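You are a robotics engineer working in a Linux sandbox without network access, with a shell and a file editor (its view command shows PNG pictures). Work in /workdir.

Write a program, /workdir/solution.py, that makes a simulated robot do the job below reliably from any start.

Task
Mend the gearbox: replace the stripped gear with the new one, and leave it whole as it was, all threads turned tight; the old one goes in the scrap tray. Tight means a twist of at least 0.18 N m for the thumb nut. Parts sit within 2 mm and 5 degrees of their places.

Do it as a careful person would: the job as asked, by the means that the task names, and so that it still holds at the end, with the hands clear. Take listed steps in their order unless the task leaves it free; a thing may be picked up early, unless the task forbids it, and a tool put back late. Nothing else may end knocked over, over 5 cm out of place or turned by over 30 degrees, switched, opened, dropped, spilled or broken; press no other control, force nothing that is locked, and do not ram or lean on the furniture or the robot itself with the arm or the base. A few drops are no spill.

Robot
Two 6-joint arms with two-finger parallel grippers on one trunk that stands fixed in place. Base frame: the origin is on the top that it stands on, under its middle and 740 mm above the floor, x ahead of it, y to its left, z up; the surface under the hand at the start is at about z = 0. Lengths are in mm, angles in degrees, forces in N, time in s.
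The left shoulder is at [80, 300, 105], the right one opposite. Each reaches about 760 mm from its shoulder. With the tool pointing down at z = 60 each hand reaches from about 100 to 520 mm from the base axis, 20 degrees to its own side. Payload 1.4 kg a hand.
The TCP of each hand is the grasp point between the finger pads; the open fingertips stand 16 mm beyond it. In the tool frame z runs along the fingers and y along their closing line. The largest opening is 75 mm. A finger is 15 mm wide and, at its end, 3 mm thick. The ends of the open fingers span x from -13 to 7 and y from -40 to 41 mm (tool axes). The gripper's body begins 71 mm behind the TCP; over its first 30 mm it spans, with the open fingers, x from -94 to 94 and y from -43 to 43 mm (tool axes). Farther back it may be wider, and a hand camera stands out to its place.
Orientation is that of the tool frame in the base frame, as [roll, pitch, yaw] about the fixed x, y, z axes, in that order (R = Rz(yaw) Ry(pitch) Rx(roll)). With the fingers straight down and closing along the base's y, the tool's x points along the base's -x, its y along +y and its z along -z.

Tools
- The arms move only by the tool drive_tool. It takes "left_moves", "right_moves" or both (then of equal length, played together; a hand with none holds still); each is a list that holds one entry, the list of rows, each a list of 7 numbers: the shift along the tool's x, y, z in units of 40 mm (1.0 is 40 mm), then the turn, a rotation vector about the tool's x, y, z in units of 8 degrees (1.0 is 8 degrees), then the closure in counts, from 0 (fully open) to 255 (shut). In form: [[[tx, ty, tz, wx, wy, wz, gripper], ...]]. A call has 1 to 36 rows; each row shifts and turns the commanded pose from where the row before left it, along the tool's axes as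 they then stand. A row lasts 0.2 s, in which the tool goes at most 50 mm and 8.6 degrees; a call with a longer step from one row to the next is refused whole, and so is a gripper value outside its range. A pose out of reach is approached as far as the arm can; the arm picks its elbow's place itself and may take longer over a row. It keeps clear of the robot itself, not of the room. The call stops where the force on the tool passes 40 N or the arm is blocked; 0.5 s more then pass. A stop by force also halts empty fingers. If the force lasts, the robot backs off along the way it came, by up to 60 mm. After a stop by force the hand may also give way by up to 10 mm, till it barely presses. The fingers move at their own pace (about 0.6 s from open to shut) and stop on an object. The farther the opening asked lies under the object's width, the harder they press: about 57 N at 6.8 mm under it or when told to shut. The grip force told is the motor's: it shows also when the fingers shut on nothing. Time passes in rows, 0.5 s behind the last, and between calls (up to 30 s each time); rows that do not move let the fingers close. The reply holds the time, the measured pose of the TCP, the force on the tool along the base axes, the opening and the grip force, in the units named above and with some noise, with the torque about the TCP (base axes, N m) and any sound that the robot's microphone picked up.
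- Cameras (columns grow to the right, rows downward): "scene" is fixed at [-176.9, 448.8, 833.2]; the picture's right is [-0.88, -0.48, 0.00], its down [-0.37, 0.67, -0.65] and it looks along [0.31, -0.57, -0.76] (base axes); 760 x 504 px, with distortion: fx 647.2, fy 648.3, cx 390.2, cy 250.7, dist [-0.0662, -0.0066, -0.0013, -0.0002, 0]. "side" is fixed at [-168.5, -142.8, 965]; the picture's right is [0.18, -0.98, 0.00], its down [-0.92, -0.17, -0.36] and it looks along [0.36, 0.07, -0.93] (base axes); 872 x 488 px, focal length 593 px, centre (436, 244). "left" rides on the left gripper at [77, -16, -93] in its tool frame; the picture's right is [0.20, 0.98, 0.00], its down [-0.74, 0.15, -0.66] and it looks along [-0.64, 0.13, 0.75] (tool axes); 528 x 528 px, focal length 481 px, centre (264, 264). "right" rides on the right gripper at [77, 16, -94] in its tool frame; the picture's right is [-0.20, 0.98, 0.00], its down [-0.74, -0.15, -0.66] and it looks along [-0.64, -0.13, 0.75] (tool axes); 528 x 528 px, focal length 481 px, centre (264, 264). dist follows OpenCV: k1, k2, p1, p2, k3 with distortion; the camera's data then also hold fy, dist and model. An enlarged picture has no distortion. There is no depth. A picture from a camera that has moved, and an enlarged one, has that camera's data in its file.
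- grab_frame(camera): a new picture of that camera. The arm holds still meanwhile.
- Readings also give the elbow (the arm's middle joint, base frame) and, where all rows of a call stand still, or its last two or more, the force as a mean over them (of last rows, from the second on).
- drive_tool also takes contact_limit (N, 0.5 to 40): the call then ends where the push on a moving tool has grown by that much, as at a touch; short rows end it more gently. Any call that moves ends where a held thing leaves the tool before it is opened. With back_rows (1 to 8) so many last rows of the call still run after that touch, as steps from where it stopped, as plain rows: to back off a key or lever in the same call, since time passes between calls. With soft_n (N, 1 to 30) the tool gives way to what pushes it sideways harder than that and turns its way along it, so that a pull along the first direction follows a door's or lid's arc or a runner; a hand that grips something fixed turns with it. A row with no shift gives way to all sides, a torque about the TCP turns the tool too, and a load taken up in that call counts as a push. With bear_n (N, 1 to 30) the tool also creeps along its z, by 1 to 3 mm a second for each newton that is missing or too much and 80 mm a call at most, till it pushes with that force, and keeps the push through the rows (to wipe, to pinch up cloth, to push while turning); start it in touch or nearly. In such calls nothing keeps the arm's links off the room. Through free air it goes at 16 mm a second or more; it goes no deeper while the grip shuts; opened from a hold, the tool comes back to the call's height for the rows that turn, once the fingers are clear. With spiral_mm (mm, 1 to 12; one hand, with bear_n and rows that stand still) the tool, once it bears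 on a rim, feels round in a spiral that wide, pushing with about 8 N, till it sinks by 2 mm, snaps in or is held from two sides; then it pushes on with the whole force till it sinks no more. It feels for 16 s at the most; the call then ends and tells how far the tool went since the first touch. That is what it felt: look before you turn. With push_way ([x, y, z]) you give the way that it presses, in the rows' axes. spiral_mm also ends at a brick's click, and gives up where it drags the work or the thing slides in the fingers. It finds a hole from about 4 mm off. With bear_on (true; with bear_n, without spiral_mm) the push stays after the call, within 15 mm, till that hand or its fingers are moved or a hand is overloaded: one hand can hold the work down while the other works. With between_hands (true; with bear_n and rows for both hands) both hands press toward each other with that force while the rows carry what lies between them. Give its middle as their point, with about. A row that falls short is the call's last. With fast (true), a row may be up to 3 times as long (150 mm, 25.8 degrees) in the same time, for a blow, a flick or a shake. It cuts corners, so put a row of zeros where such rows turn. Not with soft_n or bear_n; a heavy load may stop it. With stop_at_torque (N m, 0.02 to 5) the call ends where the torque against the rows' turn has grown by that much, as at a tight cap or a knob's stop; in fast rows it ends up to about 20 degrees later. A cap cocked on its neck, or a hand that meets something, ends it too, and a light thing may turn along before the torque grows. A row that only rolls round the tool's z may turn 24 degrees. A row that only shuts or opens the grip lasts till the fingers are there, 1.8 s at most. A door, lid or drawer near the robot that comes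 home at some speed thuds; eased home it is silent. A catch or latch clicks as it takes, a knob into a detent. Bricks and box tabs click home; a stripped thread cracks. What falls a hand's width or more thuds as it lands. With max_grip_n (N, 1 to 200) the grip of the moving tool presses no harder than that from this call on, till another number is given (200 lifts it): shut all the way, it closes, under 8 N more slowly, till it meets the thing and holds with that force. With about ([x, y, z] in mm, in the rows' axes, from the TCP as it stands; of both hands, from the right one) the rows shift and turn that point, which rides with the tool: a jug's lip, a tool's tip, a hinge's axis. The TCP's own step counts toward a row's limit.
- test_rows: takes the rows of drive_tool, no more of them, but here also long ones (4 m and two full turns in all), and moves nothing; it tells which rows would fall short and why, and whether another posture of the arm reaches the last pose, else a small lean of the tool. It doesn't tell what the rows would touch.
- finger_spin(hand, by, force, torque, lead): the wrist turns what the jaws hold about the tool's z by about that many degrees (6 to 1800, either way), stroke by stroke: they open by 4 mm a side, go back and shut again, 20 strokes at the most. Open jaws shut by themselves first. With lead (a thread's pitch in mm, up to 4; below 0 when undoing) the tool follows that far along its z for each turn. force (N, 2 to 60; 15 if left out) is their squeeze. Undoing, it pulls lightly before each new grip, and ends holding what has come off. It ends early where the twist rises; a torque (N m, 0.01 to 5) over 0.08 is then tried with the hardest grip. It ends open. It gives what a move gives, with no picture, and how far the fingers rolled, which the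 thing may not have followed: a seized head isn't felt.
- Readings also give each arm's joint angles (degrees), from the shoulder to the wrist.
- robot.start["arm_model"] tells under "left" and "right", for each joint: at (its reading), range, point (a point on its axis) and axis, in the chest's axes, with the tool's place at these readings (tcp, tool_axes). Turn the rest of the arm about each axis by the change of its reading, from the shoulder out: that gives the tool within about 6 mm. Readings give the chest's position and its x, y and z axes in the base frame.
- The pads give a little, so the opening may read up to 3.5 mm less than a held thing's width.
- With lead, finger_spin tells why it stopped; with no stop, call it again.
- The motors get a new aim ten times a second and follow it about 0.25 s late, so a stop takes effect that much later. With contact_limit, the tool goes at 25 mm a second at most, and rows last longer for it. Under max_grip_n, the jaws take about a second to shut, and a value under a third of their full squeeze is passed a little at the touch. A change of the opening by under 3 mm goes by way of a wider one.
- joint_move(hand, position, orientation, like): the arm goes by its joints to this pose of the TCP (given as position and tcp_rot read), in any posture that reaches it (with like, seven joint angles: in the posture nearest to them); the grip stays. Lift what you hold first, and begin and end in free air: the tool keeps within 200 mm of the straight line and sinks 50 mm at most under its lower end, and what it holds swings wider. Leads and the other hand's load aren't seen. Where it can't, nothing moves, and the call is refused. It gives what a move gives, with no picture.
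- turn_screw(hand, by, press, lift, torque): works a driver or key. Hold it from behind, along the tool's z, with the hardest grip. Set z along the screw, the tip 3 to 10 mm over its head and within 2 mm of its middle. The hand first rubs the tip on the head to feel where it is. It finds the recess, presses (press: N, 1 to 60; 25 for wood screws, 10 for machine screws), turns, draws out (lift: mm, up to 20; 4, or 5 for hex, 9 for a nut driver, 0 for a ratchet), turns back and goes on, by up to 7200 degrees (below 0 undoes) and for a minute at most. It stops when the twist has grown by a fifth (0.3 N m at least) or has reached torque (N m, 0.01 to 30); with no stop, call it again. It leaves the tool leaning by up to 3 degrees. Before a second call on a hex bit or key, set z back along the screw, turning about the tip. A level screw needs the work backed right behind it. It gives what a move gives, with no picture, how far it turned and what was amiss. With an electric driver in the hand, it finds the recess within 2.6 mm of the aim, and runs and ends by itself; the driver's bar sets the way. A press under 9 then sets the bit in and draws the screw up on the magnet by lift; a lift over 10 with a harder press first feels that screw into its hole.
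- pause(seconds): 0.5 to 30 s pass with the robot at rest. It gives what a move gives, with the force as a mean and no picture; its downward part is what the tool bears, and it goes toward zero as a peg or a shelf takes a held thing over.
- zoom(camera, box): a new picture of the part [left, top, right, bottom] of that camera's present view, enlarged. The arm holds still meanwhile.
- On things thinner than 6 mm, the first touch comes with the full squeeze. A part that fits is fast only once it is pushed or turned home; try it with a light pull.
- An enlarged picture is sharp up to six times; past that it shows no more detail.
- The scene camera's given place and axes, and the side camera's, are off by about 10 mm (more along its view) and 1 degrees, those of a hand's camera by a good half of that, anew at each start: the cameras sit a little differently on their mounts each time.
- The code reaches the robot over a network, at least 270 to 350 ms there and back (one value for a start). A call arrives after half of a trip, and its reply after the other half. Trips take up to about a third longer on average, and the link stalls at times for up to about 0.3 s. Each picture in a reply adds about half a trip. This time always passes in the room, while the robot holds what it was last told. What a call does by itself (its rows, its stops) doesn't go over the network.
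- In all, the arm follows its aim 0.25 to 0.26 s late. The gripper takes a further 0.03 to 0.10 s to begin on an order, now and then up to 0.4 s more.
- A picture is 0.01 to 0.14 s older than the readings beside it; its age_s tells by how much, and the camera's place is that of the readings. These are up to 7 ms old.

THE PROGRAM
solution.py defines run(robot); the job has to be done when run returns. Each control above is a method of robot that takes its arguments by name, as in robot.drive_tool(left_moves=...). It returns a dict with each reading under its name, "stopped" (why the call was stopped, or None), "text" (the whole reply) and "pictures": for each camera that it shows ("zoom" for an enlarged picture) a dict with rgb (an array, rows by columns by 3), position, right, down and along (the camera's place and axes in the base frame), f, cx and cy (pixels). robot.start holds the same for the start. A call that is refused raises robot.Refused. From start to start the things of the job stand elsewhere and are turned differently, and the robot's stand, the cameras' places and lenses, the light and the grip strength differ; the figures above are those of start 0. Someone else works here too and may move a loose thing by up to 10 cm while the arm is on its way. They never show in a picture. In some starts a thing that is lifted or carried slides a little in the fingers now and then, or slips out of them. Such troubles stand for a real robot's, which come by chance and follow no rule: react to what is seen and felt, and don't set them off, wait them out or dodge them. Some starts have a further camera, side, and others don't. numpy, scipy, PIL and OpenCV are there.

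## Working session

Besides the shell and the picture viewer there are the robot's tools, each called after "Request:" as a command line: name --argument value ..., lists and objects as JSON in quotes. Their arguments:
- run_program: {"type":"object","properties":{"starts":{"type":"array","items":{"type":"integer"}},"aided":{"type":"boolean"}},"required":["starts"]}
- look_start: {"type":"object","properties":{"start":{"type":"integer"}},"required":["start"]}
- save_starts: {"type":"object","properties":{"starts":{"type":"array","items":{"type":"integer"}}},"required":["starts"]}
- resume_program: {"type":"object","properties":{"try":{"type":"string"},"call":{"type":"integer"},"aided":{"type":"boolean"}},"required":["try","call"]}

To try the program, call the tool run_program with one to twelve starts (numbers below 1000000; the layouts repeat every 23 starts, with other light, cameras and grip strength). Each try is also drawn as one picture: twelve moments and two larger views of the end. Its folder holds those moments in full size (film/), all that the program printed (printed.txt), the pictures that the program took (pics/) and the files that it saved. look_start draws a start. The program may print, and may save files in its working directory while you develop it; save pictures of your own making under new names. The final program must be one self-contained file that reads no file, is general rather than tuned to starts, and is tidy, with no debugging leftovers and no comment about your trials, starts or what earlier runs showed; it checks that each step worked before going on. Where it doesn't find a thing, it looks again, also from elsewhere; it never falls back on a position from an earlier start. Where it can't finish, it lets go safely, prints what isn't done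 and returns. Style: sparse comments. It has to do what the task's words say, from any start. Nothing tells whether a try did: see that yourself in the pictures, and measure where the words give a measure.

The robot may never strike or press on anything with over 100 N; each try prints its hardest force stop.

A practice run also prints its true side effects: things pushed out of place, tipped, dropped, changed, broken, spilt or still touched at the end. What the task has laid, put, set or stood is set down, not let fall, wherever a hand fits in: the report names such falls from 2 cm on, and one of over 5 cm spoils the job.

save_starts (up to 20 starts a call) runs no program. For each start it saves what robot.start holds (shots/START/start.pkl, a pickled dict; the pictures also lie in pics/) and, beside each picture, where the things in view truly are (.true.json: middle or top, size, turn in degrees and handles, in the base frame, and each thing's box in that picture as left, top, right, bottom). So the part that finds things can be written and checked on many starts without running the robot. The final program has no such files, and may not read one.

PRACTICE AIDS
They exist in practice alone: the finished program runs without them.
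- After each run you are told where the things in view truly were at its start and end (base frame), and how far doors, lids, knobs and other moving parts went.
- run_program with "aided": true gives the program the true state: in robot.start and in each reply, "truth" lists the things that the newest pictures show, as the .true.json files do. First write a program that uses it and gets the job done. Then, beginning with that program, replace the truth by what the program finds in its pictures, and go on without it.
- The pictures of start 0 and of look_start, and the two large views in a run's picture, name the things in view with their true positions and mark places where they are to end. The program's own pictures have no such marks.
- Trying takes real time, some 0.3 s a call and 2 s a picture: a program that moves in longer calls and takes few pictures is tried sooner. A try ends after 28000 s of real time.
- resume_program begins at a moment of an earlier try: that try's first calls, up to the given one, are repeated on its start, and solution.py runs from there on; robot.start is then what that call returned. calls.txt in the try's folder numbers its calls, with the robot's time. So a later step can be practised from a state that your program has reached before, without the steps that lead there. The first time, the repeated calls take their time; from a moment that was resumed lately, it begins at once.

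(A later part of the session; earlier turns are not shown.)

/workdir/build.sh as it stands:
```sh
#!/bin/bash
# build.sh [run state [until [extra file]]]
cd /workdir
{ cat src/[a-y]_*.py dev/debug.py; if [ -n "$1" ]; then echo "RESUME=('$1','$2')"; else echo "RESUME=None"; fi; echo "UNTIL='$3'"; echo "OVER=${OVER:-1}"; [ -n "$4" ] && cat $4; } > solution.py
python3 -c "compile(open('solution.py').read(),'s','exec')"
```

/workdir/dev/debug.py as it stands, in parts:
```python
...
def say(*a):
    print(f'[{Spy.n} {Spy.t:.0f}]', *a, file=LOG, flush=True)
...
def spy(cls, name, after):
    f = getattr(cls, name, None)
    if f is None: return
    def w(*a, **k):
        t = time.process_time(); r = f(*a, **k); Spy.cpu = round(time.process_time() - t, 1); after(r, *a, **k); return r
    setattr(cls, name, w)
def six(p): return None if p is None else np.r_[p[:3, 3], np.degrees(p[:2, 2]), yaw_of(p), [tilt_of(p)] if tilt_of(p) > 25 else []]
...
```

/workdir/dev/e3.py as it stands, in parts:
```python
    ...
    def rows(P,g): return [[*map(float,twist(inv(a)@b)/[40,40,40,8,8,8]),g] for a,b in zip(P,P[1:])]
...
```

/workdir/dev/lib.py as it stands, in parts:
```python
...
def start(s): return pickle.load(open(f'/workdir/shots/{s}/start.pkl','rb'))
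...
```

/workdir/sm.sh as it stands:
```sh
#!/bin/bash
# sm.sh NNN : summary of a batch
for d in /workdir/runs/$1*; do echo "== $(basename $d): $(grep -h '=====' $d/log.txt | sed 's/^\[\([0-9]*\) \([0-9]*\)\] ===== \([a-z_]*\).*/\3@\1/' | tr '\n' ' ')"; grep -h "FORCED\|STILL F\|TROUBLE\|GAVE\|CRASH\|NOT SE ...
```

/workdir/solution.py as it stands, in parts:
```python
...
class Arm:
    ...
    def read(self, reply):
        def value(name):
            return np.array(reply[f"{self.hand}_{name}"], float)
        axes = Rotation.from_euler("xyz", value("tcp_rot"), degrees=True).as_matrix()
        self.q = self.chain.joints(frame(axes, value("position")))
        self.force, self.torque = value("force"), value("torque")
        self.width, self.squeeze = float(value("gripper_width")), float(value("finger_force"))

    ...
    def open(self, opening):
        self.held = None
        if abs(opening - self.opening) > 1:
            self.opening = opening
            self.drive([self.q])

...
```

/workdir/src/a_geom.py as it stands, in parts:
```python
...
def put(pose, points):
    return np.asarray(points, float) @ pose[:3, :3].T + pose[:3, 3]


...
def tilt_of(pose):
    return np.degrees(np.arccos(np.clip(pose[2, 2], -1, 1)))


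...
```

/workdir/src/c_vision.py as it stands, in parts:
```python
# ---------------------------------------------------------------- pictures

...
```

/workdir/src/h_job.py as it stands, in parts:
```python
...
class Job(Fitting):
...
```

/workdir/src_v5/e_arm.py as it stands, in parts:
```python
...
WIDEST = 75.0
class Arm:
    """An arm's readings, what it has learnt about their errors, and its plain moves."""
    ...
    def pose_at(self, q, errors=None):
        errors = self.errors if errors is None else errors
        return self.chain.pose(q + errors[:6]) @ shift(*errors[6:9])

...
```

```bash
cd /workdir && ./sm.sh 036; cat > dev/slips.py <<'E'
_moves = Arm.moves
_rng = None; _had = {}
def _slippy(s, aims):
    global _rng
    m = _moves(s, aims); names = [f.name for f in traceback.extract_stack()]
    if _rng is None: _rng = np.random.default_rng(int(abs(s.given_mount[:3, 3].sum()) * 1e6) % 100000 + int(s.robot.start['pictures']['scene']['rgb'].sum()))
    if s.held and 'travel' in names and 'drive' in names and 'attempt' in names:
        key = names[names.index('attempt') + 1]; rows = m[f'{s.hand}_moves'][0]; k = int(_rng.exponential(22))
        if _had.get(key, 0) < 1 and k < len(rows):
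            _had[key] = _had.get(key, 0) + 1
            rows[:] = (rows + [[0] * 7])[:k + 2]
            for r in rows[k:]: r[6] = round(255 * (1 - (s.held.shape.grip_width + 1.2) / WIDEST))
            say('FORCED', s.held.name, key, k, len(aims), six(inv(JOB.box.pose) @ s.pose_at(aims[k]) @ s.grip)[:3])
    return m
Arm.moves = _slippy
_ji = Job.__init__
def _jinit(s, r):
    global JOB
    _ji(s, r); JOB = s
Job.__init__ = _jinit
spy(Bench, 'trace', lambda r, s, t, a: say('FORCED landed', t.name, put(inv(s.box.pose) @ t.pose, (0, 0, 0)).round(), 'tilt', round(tilt_of(t.pose)), t in s.mounted))
E
OVER=0 ./build.sh "" "" "" dev/slips.py
```

```text
== 036_start471: fit_new_gear@180 fit_cover@214 
   
```

Request:
run_program --starts '[484,485,487,488,489,491,492,493,495,496]'

```text
start 484: the program ran to its end; ended at 1212 s after 788 calls; force stops 0; side effects: none; picture: runs/037_start484/film.png
truly, at the start (base frame, mm): wrist gearbox middle [311.0, -164.0, 46.0], turned -91.0 degrees; steel pinion middle [312.0, -129.0, 56.0], turned -76.0 degrees; output gear middle [311.0, -210.0, 56.0], turned -82.0 degrees; new gear middle [133.0, -152.0, 10.0], turned -124.0 degrees; clear cover middle [311.0, -164.0, 76.0], turned -91.0 degrees; thumb nut middle [311.0, -164.0, 93.0], turned -91.0 degrees; stripped gear middle [311.0, -164.0, 56.0], turned -91.0 degrees; scrap tray top [210.0, 180.0, 4.0], turned -90.0 degrees; lid middle [525.0, 240.0, 153.0], turned -80.0 degrees; penetrating oil can middle [525.0, 240.0, 81.0], turned -80.0 degrees; spacer sleeve middle [260.0, 290.0, 15.0], turned -80.0 degrees; leaflet middle [478.0, -80.0, 133.0], turned -86.0 degrees; scrap tray middle [210.0, 180.0, 15.0], turned -90.0 degrees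; parts bin middle [525.0, -510.0, 63.0], turned -90.0 degrees
truly, at the end (base frame, mm): wrist gearbox middle [311.0, -164.0, 46.0], turned -91.0 degrees; steel pinion middle [311.0, -129.0, 56.0], turned -76.0 degrees; output gear middle [310.0, -210.0, 56.0], turned -82.0 degrees; new gear middle [311.0, -164.0, 56.0], turned -46.0 degrees; clear cover middle [311.0, -165.0, 76.0], turned -91.0 degrees; thumb nut middle [311.0, -164.0, 93.0], turned -83.0 degrees; stripped gear middle [212.0, 185.0, 14.0], turned -32.0 degrees; scrap tray top [210.0, 180.0, 4.0], turned -90.0 degrees; spacer sleeve middle [260.0, 290.0, 15.0], turned -80.0 degrees; scrap tray middle [210.0, 180.0, 15.0], turned -90.0 degrees; parts bin middle [525.0, -510.0, 63.0], turned -90.0 degrees; lid middle [525.0, 240.0, 153.0], turned -80.0 degrees; penetrating oil can middle [525.0, 240.0, 81.0], turned -80.0 degrees; leaflet middle [478.0, -80.0, 133.0], turned -86.0 degrees

start 485: the program ran to its end; ended at 3788 s after 2198 calls; force stops 0; side effects: none; picture: runs/037_start485/film.png
truly, at the start (base frame, mm): wrist gearbox middle [269.0, -161.0, 46.0], turned -116.0 degrees; steel pinion middle [285.0, -130.0, 56.0], turned -101.0 degrees; output gear middle [249.0, -202.0, 56.0], turned -107.0 degrees; new gear middle [21.0, -167.0, 10.0], turned -23.0 degrees; clear cover middle [269.0, -161.0, 76.0], turned -116.0 degrees; thumb nut middle [269.0, -161.0, 93.0], turned -116.0 degrees; stripped gear middle [269.0, -161.0, 56.0], turned -116.0 degrees; scrap tray top [210.0, 180.0, 4.0], turned -90.0 degrees; lid middle [525.0, 240.0, 153.0], turned -80.0 degrees; penetrating oil can middle [525.0, 240.0, 81.0], turned -80.0 degrees; spacer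 sleeve middle [260.0, 290.0, 15.0], turned -80.0 degrees; leaflet middle [520.0, -112.0, 133.0], turned -83.0 degrees; scrap tray middle [210.0, 180.0, 15.0], turned -90.0 degrees; parts bin middle [525.0, -510.0, 63.0], turned -90.0 degrees
truly, at the end (base frame, mm): wrist gearbox middle [269.0, -161.0, 46.0], turned -116.0 degrees; steel pinion middle [285.0, -129.0, 56.0], turned -100.0 degrees; output gear middle [249.0, -202.0, 56.0], turned -107.0 degrees; new gear middle [21.0, -167.0, 10.0], turned -23.0 degrees; clear cover middle [183.0, -116.0, 8.0], turned -116.0 degrees; thumb nut middle [262.0, -340.0, 9.0], turned -107.0 degrees; stripped gear middle [262.0, -139.0, 62.0], turned 156.0 degrees; scrap tray top [210.0, 180.0, 4.0], turned -90.0 degrees; spacer sleeve middle [260.0, 290.0, 15.0], turned -80.0 degrees; scrap tray middle [210.0, 180.0, 15.0], turned -90.0 degrees; parts bin middle [525.0, -510.0, 63.0], turned -90.0 degrees; lid middle [525.0, 240.0, 153.0], turned -80.0 degrees; penetrating oil can middle [525.0, 240.0, 81.0], turned -80.0 degrees; leaflet middle [520.0, -112.0, 133.0], turned -83.0 degrees
GAVE UP the stripped gear is nowhere to be seen

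start 487: the program ran to its end; ended at 745 s after 480 calls; force stops 0; side effects: none; picture: runs/037_start487/film.png
truly, at the start (base frame, mm): wrist gearbox middle [265.0, -46.0, 46.0], turned -71.0 degrees; steel pinion middle [253.0, -12.0, 56.0], turned -56.0 degrees; output gear middle [279.0, -89.0, 56.0], turned -62.0 degrees; new gear middle [180.0, -217.0, 10.0], turned 105.0 degrees; clear cover middle [265.0, -46.0, 76.0], turned -71.0 degrees; thumb nut middle [265.0, -46.0, 93.0], turned -71.0 degrees; stripped gear middle [265.0, -46.0, 56.0], turned -71.0 degrees; scrap tray top [210.0, 180.0, 4.0], turned -90.0 degrees; lid middle [525.0, 240.0, 153.0], turned -80.0 degrees; leaflet middle [500.0, -134.0, 133.0], turned -94.0 degrees; penetrating oil can middle [525.0, 240.0, 81.0], turned -80.0 degrees; spacer sleeve middle [260.0, 290.0, 15.0], turned -80.0 degrees; scrap tray middle [210.0, 180.0, 15.0], turned -90.0 degrees; parts bin middle [525.0, -510.0, 63.0], turned -90.0 degrees
truly, at the end (base frame, mm): wrist gearbox middle [264.0, -45.0, 46.0], turned -72.0 degrees; steel pinion middle [253.0, -12.0, 56.0], turned -59.0 degrees; output gear middle [279.0, -89.0, 56.0], turned -66.0 degrees; new gear middle [264.0, -46.0, 56.0], turned 44.0 degrees; clear cover middle [264.0, -46.0, 76.0], turned -72.0 degrees; thumb nut middle [264.0, -45.0, 93.0], turned -84.0 degrees; stripped gear middle [207.0, 182.0, 14.0], turned 29.0 degrees; scrap tray top [210.0, 180.0, 4.0], turned -90.0 degrees; spacer sleeve middle [260.0, 290.0, 15.0], turned -80.0 degrees; scrap tray middle [210.0, 180.0, 15.0], turned -90.0 degrees; parts bin middle [525.0, -510.0, 63.0], turned -90.0 degrees; lid middle [525.0, 240.0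, 153.0], turned -80.0 degrees; penetrating oil can middle [525.0, 240.0, 81.0], turned -80.0 degrees; leaflet middle [500.0, -134.0, 133.0], turned -94.0 degrees

start 488: the program ran to its end; ended at 812 s after 571 calls; force stops 0; side effects: none; picture: runs/037_start488/film.png
truly, at the start (base frame, mm): wrist gearbox middle [297.0, -442.0, 46.0], turned -92.0 degrees; steel pinion middle [298.0, -407.0, 56.0], turned -77.0 degrees; output gear middle [295.0, -487.0, 56.0], turned -83.0 degrees; new gear middle [78.0, -109.0, 10.0], turned -63.0 degrees; clear cover middle [297.0, -442.0, 76.0], turned -92.0 degrees; thumb nut middle [297.0, -442.0, 93.0], turned -92.0 degrees; stripped gear middle [297.0, -442.0, 56.0], turned -92.0 degrees; scrap tray top [206.0, -81.0, 4.0], turned -92.0 degrees; leaflet middle [456.0, -255.0, 133.0], turned -91.0 degrees; lid middle [525.0, 140.0, 153.0], turned -80.0 degrees; spacer sleeve middle [260.0, 190.0, 15.0], turned -80.0 degrees; penetrating oil can middle [525.0, 140.0, 81.0], turned -80.0 degrees; scrap tray middle [206.0, -81.0, 15.0], turned -92.0 degrees; parts bin middle [525.0, 630.0, 63.0], turned -93.0 degrees; parts bin middle [525.0, -610.0, 63.0], turned -90.0 degrees
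truly, at the end (base frame, mm): wrist gearbox middle [297.0, -442.0, 46.0], turned -92.0 degrees; steel pinion middle [298.0, -407.0, 56.0], turned -78.0 degrees; output gear middle [295.0, -487.0, 56.0], turned -83.0 degrees; new gear middle [296.0, -442.0, 56.0], turned -3.0 degrees; clear cover middle [296.0, -442.0, 76.0], turned -92.0 degrees; thumb nut middle [297.0, -442.0, 93.0], turned -114.0 degrees; stripped gear middle [209.0, -69.0, 14.0], turned 67.0 degrees; scrap tray top [206.0, -81.0, 4.0], turned -92.0 degrees; spacer sleeve middle [260.0, 190.0, 15.0], turned -80.0 degrees; leaflet middle [456.0, -255.0, 133.0], turned -91.0 degrees; scrap tray middle [206.0, -81.0, 15.0], turned -92.0 degrees; parts bin middle [525.0, -610.0, 63.0], turned -90.0 degrees; parts bin middle [525.0, 630.0, 63.0], turned -93.0 degrees; lid middle [525.0, 140.0, 153.0], turned -80.0 degrees; penetrating oil can middle [525.0, 140.0, 81.0], turned -80.0 degrees

start 489: the program ran to its end; ended at 645 s after 391 calls; force stops 0; side effects: none; picture: runs/037_start489/film.png
truly, at the start (base frame, mm): wrist gearbox middle [193.0, -111.0, 46.0], turned -90.0 degrees; steel pinion middle [193.0, -75.0, 56.0], turned -75.0 degrees; output gear middle [193.0, -156.0, 56.0], turned -81.0 degrees; new gear middle [32.0, -151.0, 10.0], turned -60.0 degrees; clear cover middle [193.0, -111.0, 76.0], turned -90.0 degrees; thumb nut middle [193.0, -111.0, 93.0], turned -90.0 degrees; stripped gear middle [193.0, -111.0, 56.0], turned -90.0 degrees; scrap tray top [210.0, 180.0, 4.0], turned -90.0 degrees; lid middle [525.0, 240.0, 153.0], turned -80.0 degrees; penetrating oil can middle [525.0, 240.0, 81.0], turned -80.0 degrees; spacer sleeve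 middle [260.0, 290.0, 15.0], turned -80.0 degrees; parts bin middle [525.0, -510.0, 63.0], turned -90.0 degrees; scrap tray middle [210.0, 180.0, 15.0], turned -90.0 degrees; leaflet middle [406.0, -81.0, 133.0], turned -96.0 degrees
truly, at the end (base frame, mm): wrist gearbox middle [193.0, -111.0, 46.0], turned -90.0 degrees; steel pinion middle [194.0, -75.0, 56.0], turned -73.0 degrees; output gear middle [193.0, -156.0, 56.0], turned -80.0 degrees; new gear middle [194.0, -111.0, 56.0], turned 22.0 degrees; clear cover middle [193.0, -110.0, 76.0], turned -90.0 degrees; thumb nut middle [181.0, -215.0, 16.0], turned -41.0 degrees; stripped gear middle [203.0, 174.0, 14.0], turned 91.0 degrees; scrap tray top [210.0, 180.0, 4.0], turned -90.0 degrees; spacer sleeve middle [260.0, 290.0, 15.0], turned -80.0 degrees; scrap tray middle [210.0, 180.0, 15.0], turned -90.0 degrees; parts bin middle [525.0, -510.0, 63.0], turned -90.0 degrees; lid middle [525.0, 240.0, 153.0], turned -80.0 degrees; penetrating oil can middle [525.0, 240.0, 81.0], turned -80.0 degrees; leaflet middle [414.0, -80.0, 133.0], turned -93.0 degrees
GAVE UP no hand gets to the thumb nut

start 491: the program ran to its end; ended at 641 s after 431 calls; force stops 0; side effects: none; picture: runs/037_start491/film.png
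truly, at the start (base frame, mm): wrist gearbox middle [152.0, -78.0, 46.0], turned -26.0 degrees; steel pinion middle [120.0, -62.0, 56.0], turned -11.0 degrees; output gear middle [193.0, -97.0, 56.0], turned -17.0 degrees; new gear middle [201.0, -399.0, 10.0], turned 121.0 degrees; clear cover middle [152.0, -78.0, 76.0], turned -26.0 degrees; thumb nut middle [152.0, -78.0, 93.0], turned -26.0 degrees; stripped gear middle [152.0, -78.0, 56.0], turned -26.0 degrees; scrap tray top [210.0, 180.0, 4.0], turned -90.0 degrees; lid middle [525.0, 240.0, 153.0], turned -80.0 degrees; penetrating oil can middle [525.0, 240.0, 81.0], turned -80.0 degrees; spacer sleeve middle [260.0, 290.0, 15.0], turned -80.0 degrees; scrap tray middle [210.0, 180.0, 15.0], turned -90.0 degrees; leaflet middle [471.0, -85.0, 133.0], turned -85.0 degrees; parts bin middle [525.0, -510.0, 63.0], turned -90.0 degrees
truly, at the end (base frame, mm): wrist gearbox middle [154.0, -75.0, 46.0], turned -28.0 degrees; steel pinion middle [123.0, -59.0, 56.0], turned -14.0 degrees; output gear middle [194.0, -97.0, 56.0], turned -19.0 degrees; new gear middle [154.0, -76.0, 56.0], turned -118.0 degrees; clear cover middle [155.0, -76.0, 76.0], turned -28.0 degrees; thumb nut middle [154.0, -75.0, 93.0], turned 68.0 degrees; stripped gear middle [208.0, 178.0, 14.0], turned -31.0 degrees; scrap tray top [210.0, 180.0, 4.0], turned -90.0 degrees; spacer sleeve middle [260.0, 290.0, 15.0], turned -80.0 degrees; scrap tray middle [210.0, 180.0, 15.0], turned -90.0 degrees; parts bin middle [525.0, -510.0, 63.0], turned -90.0 degrees; lid middle [525.0, 240.0, 153.0], turned -80.0 degrees; penetrating oil can middle [525.0, 240.0, 81.0], turned -80.0 degrees; leaflet middle [471.0, -85.0, 133.0],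 turned -85.0 degrees

start 492: the program ran to its end; ended at 868 s after 851 calls; force stops 0; side effects: none; picture: runs/037_start492/film.png
truly, at the start (base frame, mm): wrist gearbox middle [171.0, -123.0, 46.0], turned -101.0 degrees; steel pinion middle [178.0, -89.0, 56.0], turned -86.0 degrees; output gear middle [162.0, -168.0, 56.0], turned -92.0 degrees; new gear middle [288.0, -278.0, 10.0], turned -74.0 degrees; clear cover middle [171.0, -123.0, 76.0], turned -101.0 degrees; thumb nut middle [171.0, -123.0, 93.0], turned -101.0 degrees; stripped gear middle [171.0, -123.0, 56.0], turned -101.0 degrees; scrap tray top [210.0, 130.0, 4.0], turned -90.0 degrees; lid middle [525.0, 190.0, 153.0], turned -80.0 degrees; penetrating oil can middle [525.0, 190.0, 81.0], turned -80.0 degrees; leaflet middle [520.0, -168.0, 133.0], turned -89.0 degrees; spacer sleeve middle [260.0, 240.0, 15.0], turned -80.0 degrees; scrap tray middle [210.0, 130.0, 15.0], turned -90.0 degrees; parts bin middle [525.0, -560.0, 63.0], turned -90.0 degrees; parts bin middle [525.0, 680.0, 63.0], turned -93.0 degrees
truly, at the end (base frame, mm): wrist gearbox middle [260.0, -145.0, 40.0], turned -98.0 degrees; steel pinion middle [278.0, -111.0, 40.0], turned -97.0 degrees; output gear middle [265.0, -191.0, 40.0], turned -98.0 degrees; new gear middle [273.0, -146.0, 40.0], turned -105.0 degrees; clear cover middle [293.0, -149.0, 41.0], turned -96.0 degrees; thumb nut middle [103.0, -147.0, 9.0], turned 133.0 degrees; stripped gear middle [203.0, 125.0, 14.0], turned -76.0 degrees; scrap tray top [210.0, 130.0, 4.0], turned -90.0 degrees; spacer sleeve middle [260.0, 240.0, 15.0], turned -80.0 degrees; scrap tray middle [210.0, 130.0, 15.0], turned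 -90.0 degrees; parts bin middle [525.0, -560.0, 63.0], turned -90.0 degrees; lid middle [525.0, 190.0, 153.0], turned -80.0 degrees; penetrating oil can middle [525.0, 190.0, 81.0], turned -80.0 degrees; leaflet middle [520.0, -168.0, 133.0], turned -89.0 degrees; parts bin middle [525.0, 680.0, 63.0], turned -93.0 degrees
GAVE UP no hand gets to the thumb nut

start 493: the program ran to its end; ended at 693 s after 448 calls; force stops 0; side effects: none; picture: runs/037_start493/film.png
truly, at the start (base frame, mm): wrist gearbox middle [153.0, -51.0, 46.0], turned -82.0 degrees; steel pinion middle [148.0, -16.0, 56.0], turned -67.0 degrees; output gear middle [160.0, -96.0, 56.0], turned -73.0 degrees; new gear middle [299.0, -227.0, 10.0], turned -145.0 degrees; clear cover middle [153.0, -51.0, 76.0], turned -82.0 degrees; thumb nut middle [153.0, -51.0, 93.0], turned -82.0 degrees; stripped gear middle [153.0, -51.0, 56.0], turned -82.0 degrees; scrap tray top [210.0, 180.0, 4.0], turned -90.0 degrees; lid middle [525.0, 240.0, 153.0], turned -80.0 degrees; penetrating oil can middle [525.0, 240.0, 81.0], turned -80.0 degrees; spacer sleeve middle [260.0, 290.0, 15.0], turned -80.0 degrees; leaflet middle [469.0, -149.0, 133.0], turned -91.0 degrees; scrap tray middle [210.0, 180.0, 15.0], turned -90.0 degrees; parts bin middle [525.0, -510.0, 63.0], turned -90.0 degrees
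truly, at the end (base frame, mm): wrist gearbox middle [157.0, -52.0, 46.0], turned -83.0 degrees; steel pinion middle [153.0, -17.0, 56.0], turned -68.0 degrees; output gear middle [163.0, -97.0, 56.0], turned -74.0 degrees; new gear middle [157.0, -52.0, 56.0], turned -83.0 degrees; clear cover middle [157.0, -52.0, 76.0], turned -83.0 degrees; thumb nut middle [157.0, -52.0, 93.0], turned -41.0 degrees; stripped gear middle [210.0, 181.0, 14.0], turned 171.0 degrees; scrap tray top [210.0, 180.0, 4.0], turned -90.0 degrees; spacer sleeve middle [260.0, 290.0, 15.0], turned -80.0 degrees; scrap tray middle [210.0, 180.0, 15.0], turned -90.0 degrees; parts bin middle [525.0, -510.0, 63.0], turned -90.0 degrees; lid middle [525.0, 240.0, 153.0], turned -80.0 degrees; penetrating oil can middle [525.0, 240.0, 81.0], turned -80.0 degrees; leaflet middle [469.0, -149.0, 133.0], turned -91.0 degrees

start 495: the program ran to its end; ended at 5700 s after 2387 calls; force stops 0; side effects: drive knob on the floor; picture: runs/037_start495/film.png
truly, at the start (base frame, mm): wrist gearbox middle [142.0, -23.0, 46.0], turned -122.0 degrees; steel pinion middle [160.0, 7.0, 56.0], turned -107.0 degrees; output gear middle [118.0, -61.0, 56.0], turned -113.0 degrees; new gear middle [3.0, -175.0, 10.0], turned 126.0 degrees; clear cover middle [142.0, -23.0, 76.0], turned -122.0 degrees; thumb nut middle [142.0, -23.0, 93.0], turned -122.0 degrees; stripped gear middle [142.0, -23.0, 56.0], turned -122.0 degrees; scrap tray top [210.0, 180.0, 4.0], turned -90.0 degrees; leaflet middle [495.0, -205.0, 133.0], turned -93.0 degrees; lid middle [525.0, 240.0, 153.0], turned -80.0 degrees; penetrating oil can middle [525.0, 240.0, 81.0], turned -80.0 degrees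; spacer sleeve middle [260.0, 290.0, 15.0], turned -80.0 degrees; scrap tray middle [210.0, 180.0, 15.0], turned -90.0 degrees; parts bin middle [525.0, -510.0, 63.0], turned -90.0 degrees
truly, at the end (base frame, mm): wrist gearbox middle [142.0, -23.0, 46.0], turned -122.0 degrees; steel pinion middle [161.0, 7.0, 56.0], turned -107.0 degrees; output gear middle [118.0, -61.0, 56.0], turned -113.0 degrees; new gear middle [3.0, -175.0, 10.0], turned 126.0 degrees; clear cover middle [142.0, -23.0, 76.0], turned -122.0 degrees; stripped gear middle [142.0, -23.0, 56.0], turned -122.0 degrees; scrap tray top [210.0, 180.0, 4.0], turned -90.0 degrees; spacer sleeve middle [260.0, 290.0, 15.0], turned -80.0 degrees; scrap tray middle [210.0, 180.0, 15.0], turned -90.0 degrees; parts bin middle [525.0, -510.0, 63.0], turned -90.0 degrees; lid middle [525.0, 240.0, 153.0], turned -80.0 degrees; leaflet middle [495.0, -205.0, 133.0], turned -93.0 degrees; penetrating oil can middle [525.0, 240.0, 81.0], turned -80.0 degrees
GAVE UP the thumb nut is nowhere to be seen

start 496: the program ran to its end; ended at 1468 s after 940 calls; force stops 0; side effects: none; picture: runs/037_start496/film.png
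truly, at the start (base frame, mm): wrist gearbox middle [209.0, -120.0, 46.0], turned -70.0 degrees; steel pinion middle [197.0, -87.0, 56.0], turned -55.0 degrees; output gear middle [224.0, -163.0, 56.0], turned -61.0 degrees; new gear middle [98.0, -18.0, 10.0], turned -32.0 degrees; clear cover middle [209.0, -120.0, 76.0], turned -70.0 degrees; thumb nut middle [209.0, -120.0, 93.0], turned -70.0 degrees; stripped gear middle [209.0, -120.0, 56.0], turned -70.0 degrees; scrap tray top [210.0, 180.0, 4.0], turned -90.0 degrees; lid middle [525.0, 240.0, 153.0], turned -80.0 degrees; penetrating oil can middle [525.0, 240.0, 81.0], turned -80.0 degrees; leaflet middle [445.0, -194.0, 133.0], turned -81.0 degrees; spacer sleeve middle [260.0, 290.0, 15.0], turned -80.0 degrees; scrap tray middle [210.0, 180.0, 15.0], turned -90.0 degrees; parts bin middle [525.0, -510.0, 63.0], turned -90.0 degrees
truly, at the end (base frame, mm): wrist gearbox middle [209.0, -120.0, 46.0], turned -70.0 degrees; steel pinion middle [197.0, -87.0, 56.0], turned -55.0 degrees; output gear middle [224.0, -163.0, 56.0], turned -61.0 degrees; new gear middle [98.0, -18.0, 10.0], turned -32.0 degrees; clear cover middle [252.0, -527.0, 8.0], turned -120.0 degrees; thumb nut middle [218.0, -335.0, 9.0], turned -112.0 degrees; stripped gear middle [202.0, -69.0, 68.0], turned 15.0 degrees; spacer sleeve middle [260.0, 290.0, 15.0], turned -80.0 degrees; scrap tray middle [210.0, 180.0, 15.0], turned -90.0 degrees; leaflet middle [445.0, -194.0, 133.0], turned -81.0 degrees; parts bin middle [525.0, -510.0, 63.0], turned -90.0 degrees; lid middle [525.0, 240.0, 153.0], turned -80.0 degrees; penetrating oil can middle [525.0, 240.0, 81.0], turned -80.0 degrees
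GAVE UP the stripped gear did not get into the tray
```

```bash
cd /workdir; ./sm.sh 037 400 | grep -v "slipped out\|thud" | awk '/NOT SEEN/{n++; next} {if(n) print "    (" n " not seen)"; n=0; print}' | sed 's/survey@0 remove_nut@22//; s/ pick_up<.*//; s/ approach<go</ /' | cut -c1-130 | uniq | head -150
```

```text
== 037_start484:  remove_cover@211 scrap_old_gear@253 fit_new_gear@321 fit_cover@363 fit_nut@421 check_box@777 check_tray@783 clea
[204 291] FORCED thumb nut remove_nut 3 25 [ 77.2 -60.8  84.8]
[211 303] FORCED landed thumb nut [ 56. -99.  19.] tilt 178 False
[225 320] FORCED cover remove_cover 4 8 [ -42.  -103.5   70.6]
[232 330] FORCED landed cover [-44. -84.   1.] tilt 1 False
[280 396] FORCED stripped gear scrap_old_gear 6 14 [-106.  -119.7   51. ]
[287 406] FORCED landed stripped gear [ -77. -106.    8.] tilt 5 False
[295 421] TROUBLE Moved the stripped gear was not where it had been
[368 506] TROUBLE Moved the cover was not where it had been
[380 517] FORCED cover fit_cover 4 9 [-16.2 -85.1  92.4]
[388 530] FORCED landed cover [-28. -98.   8.] tilt 6 False
    (1 not seen)
[431 589] TROUBLE Moved the thumb nut was not where it had been
[445 603] FORCED thumb nut fit_nut 10 15 [124.7 -74.2  72.2]
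    (3 not seen)
[464 652] FORCED landed thumb nut [ -8. -83.  17.] tilt 178 False
[476 675] TROUBLE Bumped the right arm was stopped: stopped in row 1 (right hand): the held thing left the tool; the commanded pos
[482 683] FORCED landed thumb nut [ -7. -93.  18.] tilt 178 False
    (1 not seen)
[502 710] TROUBLE Slipped the thumb nut did not stay where it was put set_down<lay_aside<fetch<fit_nut
[507 725] FORCED landed thumb nut [162. -32.  17.] tilt 178 False
    (1 not seen)
[527 753] TROUBLE Slipped the thumb nut did not stay where it was put set_down<lay_aside<fetch<fit_nut
[532 768] FORCED landed thumb nut [161. -24.  18.] tilt 178 False
[537 774] TROUBLE Moved the thumb nut was not where it had been
    (1 not seen)
[546 798] TROUBLE Moved the thumb nut was not where it had been
    (1 not seen)
[556 823] TROUBLE Moved the thumb nut was not where it had been
    (1 not seen)
[575 860] TROUBLE Slipped the thumb nut did not stay where it was put set_down<lay_aside<fetch<fit_nut
[580 876] FORCED landed thumb nut [158.  -5.  17.] tilt 177 False
    (1 not seen)
[602 904] TROUBLE Slipped the thumb nut did not stay where it was put set_down<lay_aside<fetch<fit_nut
[607 919] FORCED landed thumb nut [149. -35.  17.] tilt 178 False
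[633 966] TROUBLE Moved the thumb nut was not where it had been
   T0.14 T0.153 T0.203 T0.29 
== 037_start485:  remove_cover@117 scrap_old_gear@139 
[131 206] FORCED cover remove_cover 1 8 [-26.6 -36.2 108. ]
[139 218] FORCED landed cover [ -4. -98.   0.] tilt 0 False
[165 247] FORCED stripped gear scrap_old_gear 1 10 [-31.1 -32.8 113. ]
    (50 not seen)
[455 749] TROUBLE Trouble the stripped gear is nowhere to be seen find<trace
    (50 not seen)
[745 1236] TROUBLE Trouble the stripped gear is nowhere to be seen find<trace
    (50 not seen)
[1035 1741] TROUBLE Trouble the stripped gear is nowhere to be seen find<trace
    (50 not seen)
[1325 2237] TROUBLE Trouble the stripped gear is nowhere to be seen find<trace
    (50 not seen)
[1615 2746] TROUBLE Trouble the stripped gear is nowhere to be seen find<trace
    (50 not seen)
[1905 3252] TROUBLE Trouble the stripped gear is nowhere to be seen find<trace
    (50 not seen)
[2195 3776] TROUBLE Trouble the stripped gear is nowhere to be seen find<trace
[2195 3776] TROUBLE Trouble the stripped gear is nowhere to be seen attempt
[2195 3776] GAVE UP the stripped gear is nowhere to be seen
   
== 037_start487:  remove_cover@120 scrap_old_gear@140 fit_new_gear@204 fit_cover@290 fit_nut@318 check_box@469 check_tray@475 clea
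[169 272] FORCED stripped gear scrap_old_gear 7 9 [-153.5 -109.3   50.7]
[178 289] FORCED landed stripped gear [-140.  -73.   -3.] tilt 0 False
    (1 not seen)
[224 344] TROUBLE Moved the new gear was not where it had been
[237 358] FORCED new gear fit_new_gear 11 15 [ 60.1 -49.8  95.2]
[244 369] FORCED landed new gear [ 77. -65.  -0.] tilt 0 False
[331 487] FORCED thumb nut fit_nut 13 15 [ 25.7 -10.9 103.7]
[342 503] FORCED landed thumb nut [ 54. -26.  73.] tilt 1 False
   W80.4 T0.107 T0.16 T0.273 T0.273 
== 037_start488:  remove_cover@194 scrap_old_gear@216 fit_new_gear@248 fit_cover@323 fit_nut@356 check_box@560 check_tray@566 clea
[241 341] FORCED stripped gear scrap_old_gear 0 1 [-365.4 -115.    49.3]
[248 351] FORCED landed stripped gear [-379. -113.    7.] tilt 2 False
[268 372] FORCED new gear fit_new_gear 13 20 [-125.3  -69.8   63.7]
[275 384] FORCED landed new gear [-145.  -73.    0.] tilt 1 False
[295 414] FORCED landed new gear [-132.  -99.    0.] tilt 1 False
   W80.7 W80.6 W80.5 T0.173 T0.2 T0.22 T0.347 
== 037_start489:  remove_cover@119 scrap_old_gear@140 fit_new_gear@198 fit_cover@242 fit_nut@311 
[133 225] FORCED cover remove_cover 10 22 [164.5  31.  169.9]
[140 237] FORCED landed cover [160.  12.  -0.] tilt 0 False
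[255 385] FORCED cover fit_cover 1 6 [165.4  17.9  30.5]
[262 395] FORCED landed cover [161.  13.   1.] tilt 0 False
[325 482] FORCED thumb nut fit_nut 20 27 [125.2 -41.   68.8]
[332 496] FORCED landed thumb nut [113. -21.  18.] tilt 90 False
[333 507] TROUBLE OutOfReach the right hand finds no way there pick_up<fetch<fit_nut
[337 512] TROUBLE OutOfReach the left hand finds no way there pick_up<fetch<fit_nut
[337 512] TROUBLE OutOfReach no hand gets to the thumb nut fetch<fit_nut
[342 519] FORCED landed thumb nut [114. -20.  18.] tilt 89 False
[343 530] TROUBLE OutOfReach the right hand finds no way there pick_up<fetch<fit_nut
[346 535] TROUBLE OutOfReach the left hand finds no way there pick_up<fetch<fit_nut
[346 535] TROUBLE OutOfReach no hand gets to the thumb nut fetch<fit_nut
[351 541] FORCED landed thumb nut [114. -20.  18.] tilt 89 False
[352 551] TROUBLE OutOfReach the right hand finds no way there pick_up<fetch<fit_nut
[355 556] TROUBLE OutOfReach the left hand finds no way there pick_up<fetch<fit_nut
[355 556] TROUBLE OutOfReach no hand gets to the thumb nut fetch<fit_nut
[360 563] FORCED landed thumb nut [114. -20.  18.] tilt 89 False
[361 573] TROUBLE OutOfReach the right hand finds no way there pick_up<fetch<fit_nut
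[364 578] TROUBLE OutOfReach the left hand finds no way there pick_up<fetch<fit_nut
[364 578] TROUBLE OutOfReach no hand gets to the thumb nut fetch<fit_nut
[369 584] FORCED landed thumb nut [113. -20.  17.] tilt 89 False
[370 595] TROUBLE OutOfReach the right hand finds no way there pick_up<fetch<fit_nut
[373 600] TROUBLE OutOfReach the left hand finds no way there pick_up<fetch<fit_nut
[373 600] TROUBLE OutOfReach no hand gets to the thumb nut fetch<fit_nut
[378 607] FORCED landed thumb nut [113. -20.  17.] tilt 89 False
[379 618] TROUBLE OutOfReach the right hand finds no way there pick_up<fetch<fit_nut
[382 623] TROUBLE OutOfReach the left hand finds no way there pick_up<fetch<fit_nut
[382 623] TROUBLE OutOfReach no hand gets to the thumb nut fetch<fit_nut
[387 629] FORCED landed thumb nut [113. -20.  18.] tilt 89 False
[388 640] TROUBLE OutOfReach the right hand finds no way there pick_up<fetch<fit_nut
[391 645] TROUBLE OutOfReach the left hand finds no way there pick_up<fetch<fit_nut
[391 645] TROUBLE OutOfReach no hand gets to the thumb nut fetch<fit_nut
[391 645] TROUBLE Trouble no hand gets to the thumb nut attempt
[391 645] GAVE UP no hand gets to the thumb nut
   W64.9 W79.9 
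== 037_start491:  remove_cover@128 scrap_old_gear@150 fit_new_gear@215 fit_cover@256 fit_nut@287 check_box@420 check_tray@426 clea
[191 293] TROUBLE Moved the stripped gear was not where it had been
   T0.14 T0.183 T0.277 T0.26 
== 037_start492:  remove_cover@123 scrap_old_gear@144 fit_new_gear@185 fit_cover@221 fit_nut@275 
[137 215] FORCED cover remove_cover 11 12 [242.6 151.6  45. ]
[144 226] FORCED landed cover [246. 151.  -1.] tilt 1 False
[176 270] FORCED stripped gear scrap_old_gear 11 13 [-256.3  -13.5   61.9]
[185 287] FORCED landed stripped gear [-226.  -16.   10.] tilt 5 False
[237 349] FORCED cover fit_cover 6 13 [ 83.6 116.5  65.3]
[244 359] FORCED landed cover [112. 133.   0.] tilt 0 False
[289 416] FORCED thumb nut fit_nut 9 23 [ 37.3 -47.4 109.5]
[296 428] FORCED landed thumb nut [ 35. -63.  20.] tilt 178 False
[317 430] TROUBLE OutOfReach the right hand finds no way there pick_up<fetch<fit_nut
[325 451] TROUBLE Moved the thumb nut was not where it had been
[348 473] TROUBLE OutOfReach the right hand finds no way there pick_up<fetch<fit_nut
[366 473] TROUBLE OutOfReach the left hand finds no way there pick_up<fetch<fit_nut
[366 473] TROUBLE OutOfReach no hand gets to the thumb nut fetch<fit_nut
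[371 491] FORCED landed thumb nut [ 37. -64.  20.] tilt 178 False
[390 493] TROUBLE OutOfReach the right hand finds no way there pick_up<fetch<fit_nut
    (1 not seen)
[406 541] TROUBLE Moved the thumb nut was not where it had been
[425 543] TROUBLE OutOfReach the right hand finds no way there pick_up<fetch<fit_nut
[432 562] TROUBLE Moved the thumb nut was not where it had been
[455 584] TROUBLE OutOfReach the right hand finds no way there pick_up<fetch<fit_nut
[474 584] TROUBLE OutOfReach the left hand finds no way there pick_up<fetch<fit_nut
[474 584] TROUBLE OutOfReach no hand gets to the thumb nut fetch<fit_nut
[479 602] FORCED landed thumb nut [ 37. -64.  19.] tilt 178 False
[498 604] TROUBLE OutOfReach the right hand finds no way there pick_up<fetch<fit_nut
[505 622] TROUBLE Moved the thumb nut was not where it had been
[527 636] TROUBLE OutOfReach the right hand finds no way there pick_up<fetch<fit_nut
[548 636] TROUBLE OutOfReach the left hand finds no way there pick_up<fetch<fit_nut
[548 636] TROUBLE OutOfReach no hand gets to the thumb nut fetch<fit_nut
[553 654] FORCED landed thumb nut [ 37. -64.  19.] tilt 178 False
[574 656] TROUBLE OutOfReach the right hand finds no way there pick_up<fetch<fit_nut
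[581 676] TROUBLE Moved the thumb nut was not where it had been
[604 689] TROUBLE OutOfReach the right hand finds no way there pick_up<fetch<fit_nut
[623 689] TROUBLE OutOfReach the left hand finds no way there pick_up<fetch<fit_nut
[623 689] TROUBLE OutOfReach no hand gets to the thumb nut fetch<fit_nut
```

```bash
cd /workdir && cat src_v5/[a-y]_*.py > solution.py && python3 -c "import ast;ast.parse(open('solution.py').read())" && wc -l src/*.py src_v5/*.py && ls dev runs | tail -60 && cat build.sh sm.sh lg.sh
```

```text
   118 src/a_geom.py
   181 src/b_shapes.py
   277 src/c_vision.py
    44 src/d_chain.py
   184 src/e_arm.py
   178 src/f_room.py
   298 src/g_sight.py
   498 src/h_job.py
   117 src_v5/a_geom.py
   159 src_v5/b_shapes.py
   246 src_v5/c_vision.py
    44 src_v5/d_chain.py
   184 src_v5/e_arm.py
   178 src_v5/f_room.py
   256 src_v5/g_sight.py
   482 src_v5/h_job.py
  3444 total
028_start238
028_start245
028_start247
028_start248
028_start251
028_start252
029_start235
029_start301
029_start302
029_start303
029_start304
029_start308
029_start309
029_start310
029_start311
029_start312
029_start313
029_start318
030_start322
030_start323
030_start328
030_start329
030_start330
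030_start337
030_start338
030_start339
030_start340
030_start342
030_start343
030_start344
031_start415
031_start416
031_start417
031_start419
031_start423
031_start426
031_start429
031_start434
032_start416
032_start419
032_start423
032_start429
032_start460
032_start463
032_start467
032_start471
033_start429
034_start429
035_start463
036_start471
037_start484
037_start485
037_start487
037_start488
037_start489
037_start491
037_start492
037_start493
037_start495
037_start496
#!/bin/bash
# build.sh [run state [until [extra file]]]
cd /workdir
{ cat src/[a-y]_*.py dev/debug.py; if [ -n "$1" ]; then echo "RESUME=('$1','$2')"; else echo "RESUME=None"; fi; echo "UNTIL='$3'"; echo "OVER=${OVER:-1}"; [ -n "$4" ] && cat $4; } > solution.py
python3 -c "compile(open('solution.py').read(),'s','exec')"
#!/bin/bash
# sm.sh NNN : summary of a batch
for d in /workdir/runs/$1*; do echo "== $(basename $d): $(grep -h '=====' $d/log.txt | sed 's/^\[\([0-9]*\) \([0-9]*\)\] ===== \([a-z_]*\).*/\3@\1/' | tr '\n' ' ')"; grep -h "FORCED\|STILL F\|TROUBLE\|GAVE\|CRASH\|NOT SEEN\|crack\|thud\|leant" $d/log.txt | sed 's/<attempt.*//; s/<run<.*//; s/ err \[.*//' | cut -c1-140 | head -${2:-8}; echo "   $(grep -h 'TWIST\|WRIGGLE' $d/log.txt | awk '{print substr($3,1,1) $4}' | tr '\n' ' ')"; done
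#!/bin/bash
# lg.sh run [from-pattern] [width] : log without plain moves
awk -v p="${2:-=====}" '$0~p{f=1} f' /workdir/runs/$1*/log.txt | sed 's/stopped in row \([0-9]*\) ([a-z ]*): the force on the tool changed.*/TOUCH \1/; s/  */ /g; s/\[ /[/g; s/ \]/]/g; s/ err \[[^]]*\] cpu [0-9.]*//; s/<run[^ ]*//' | cut -c1-${3:-150}
```

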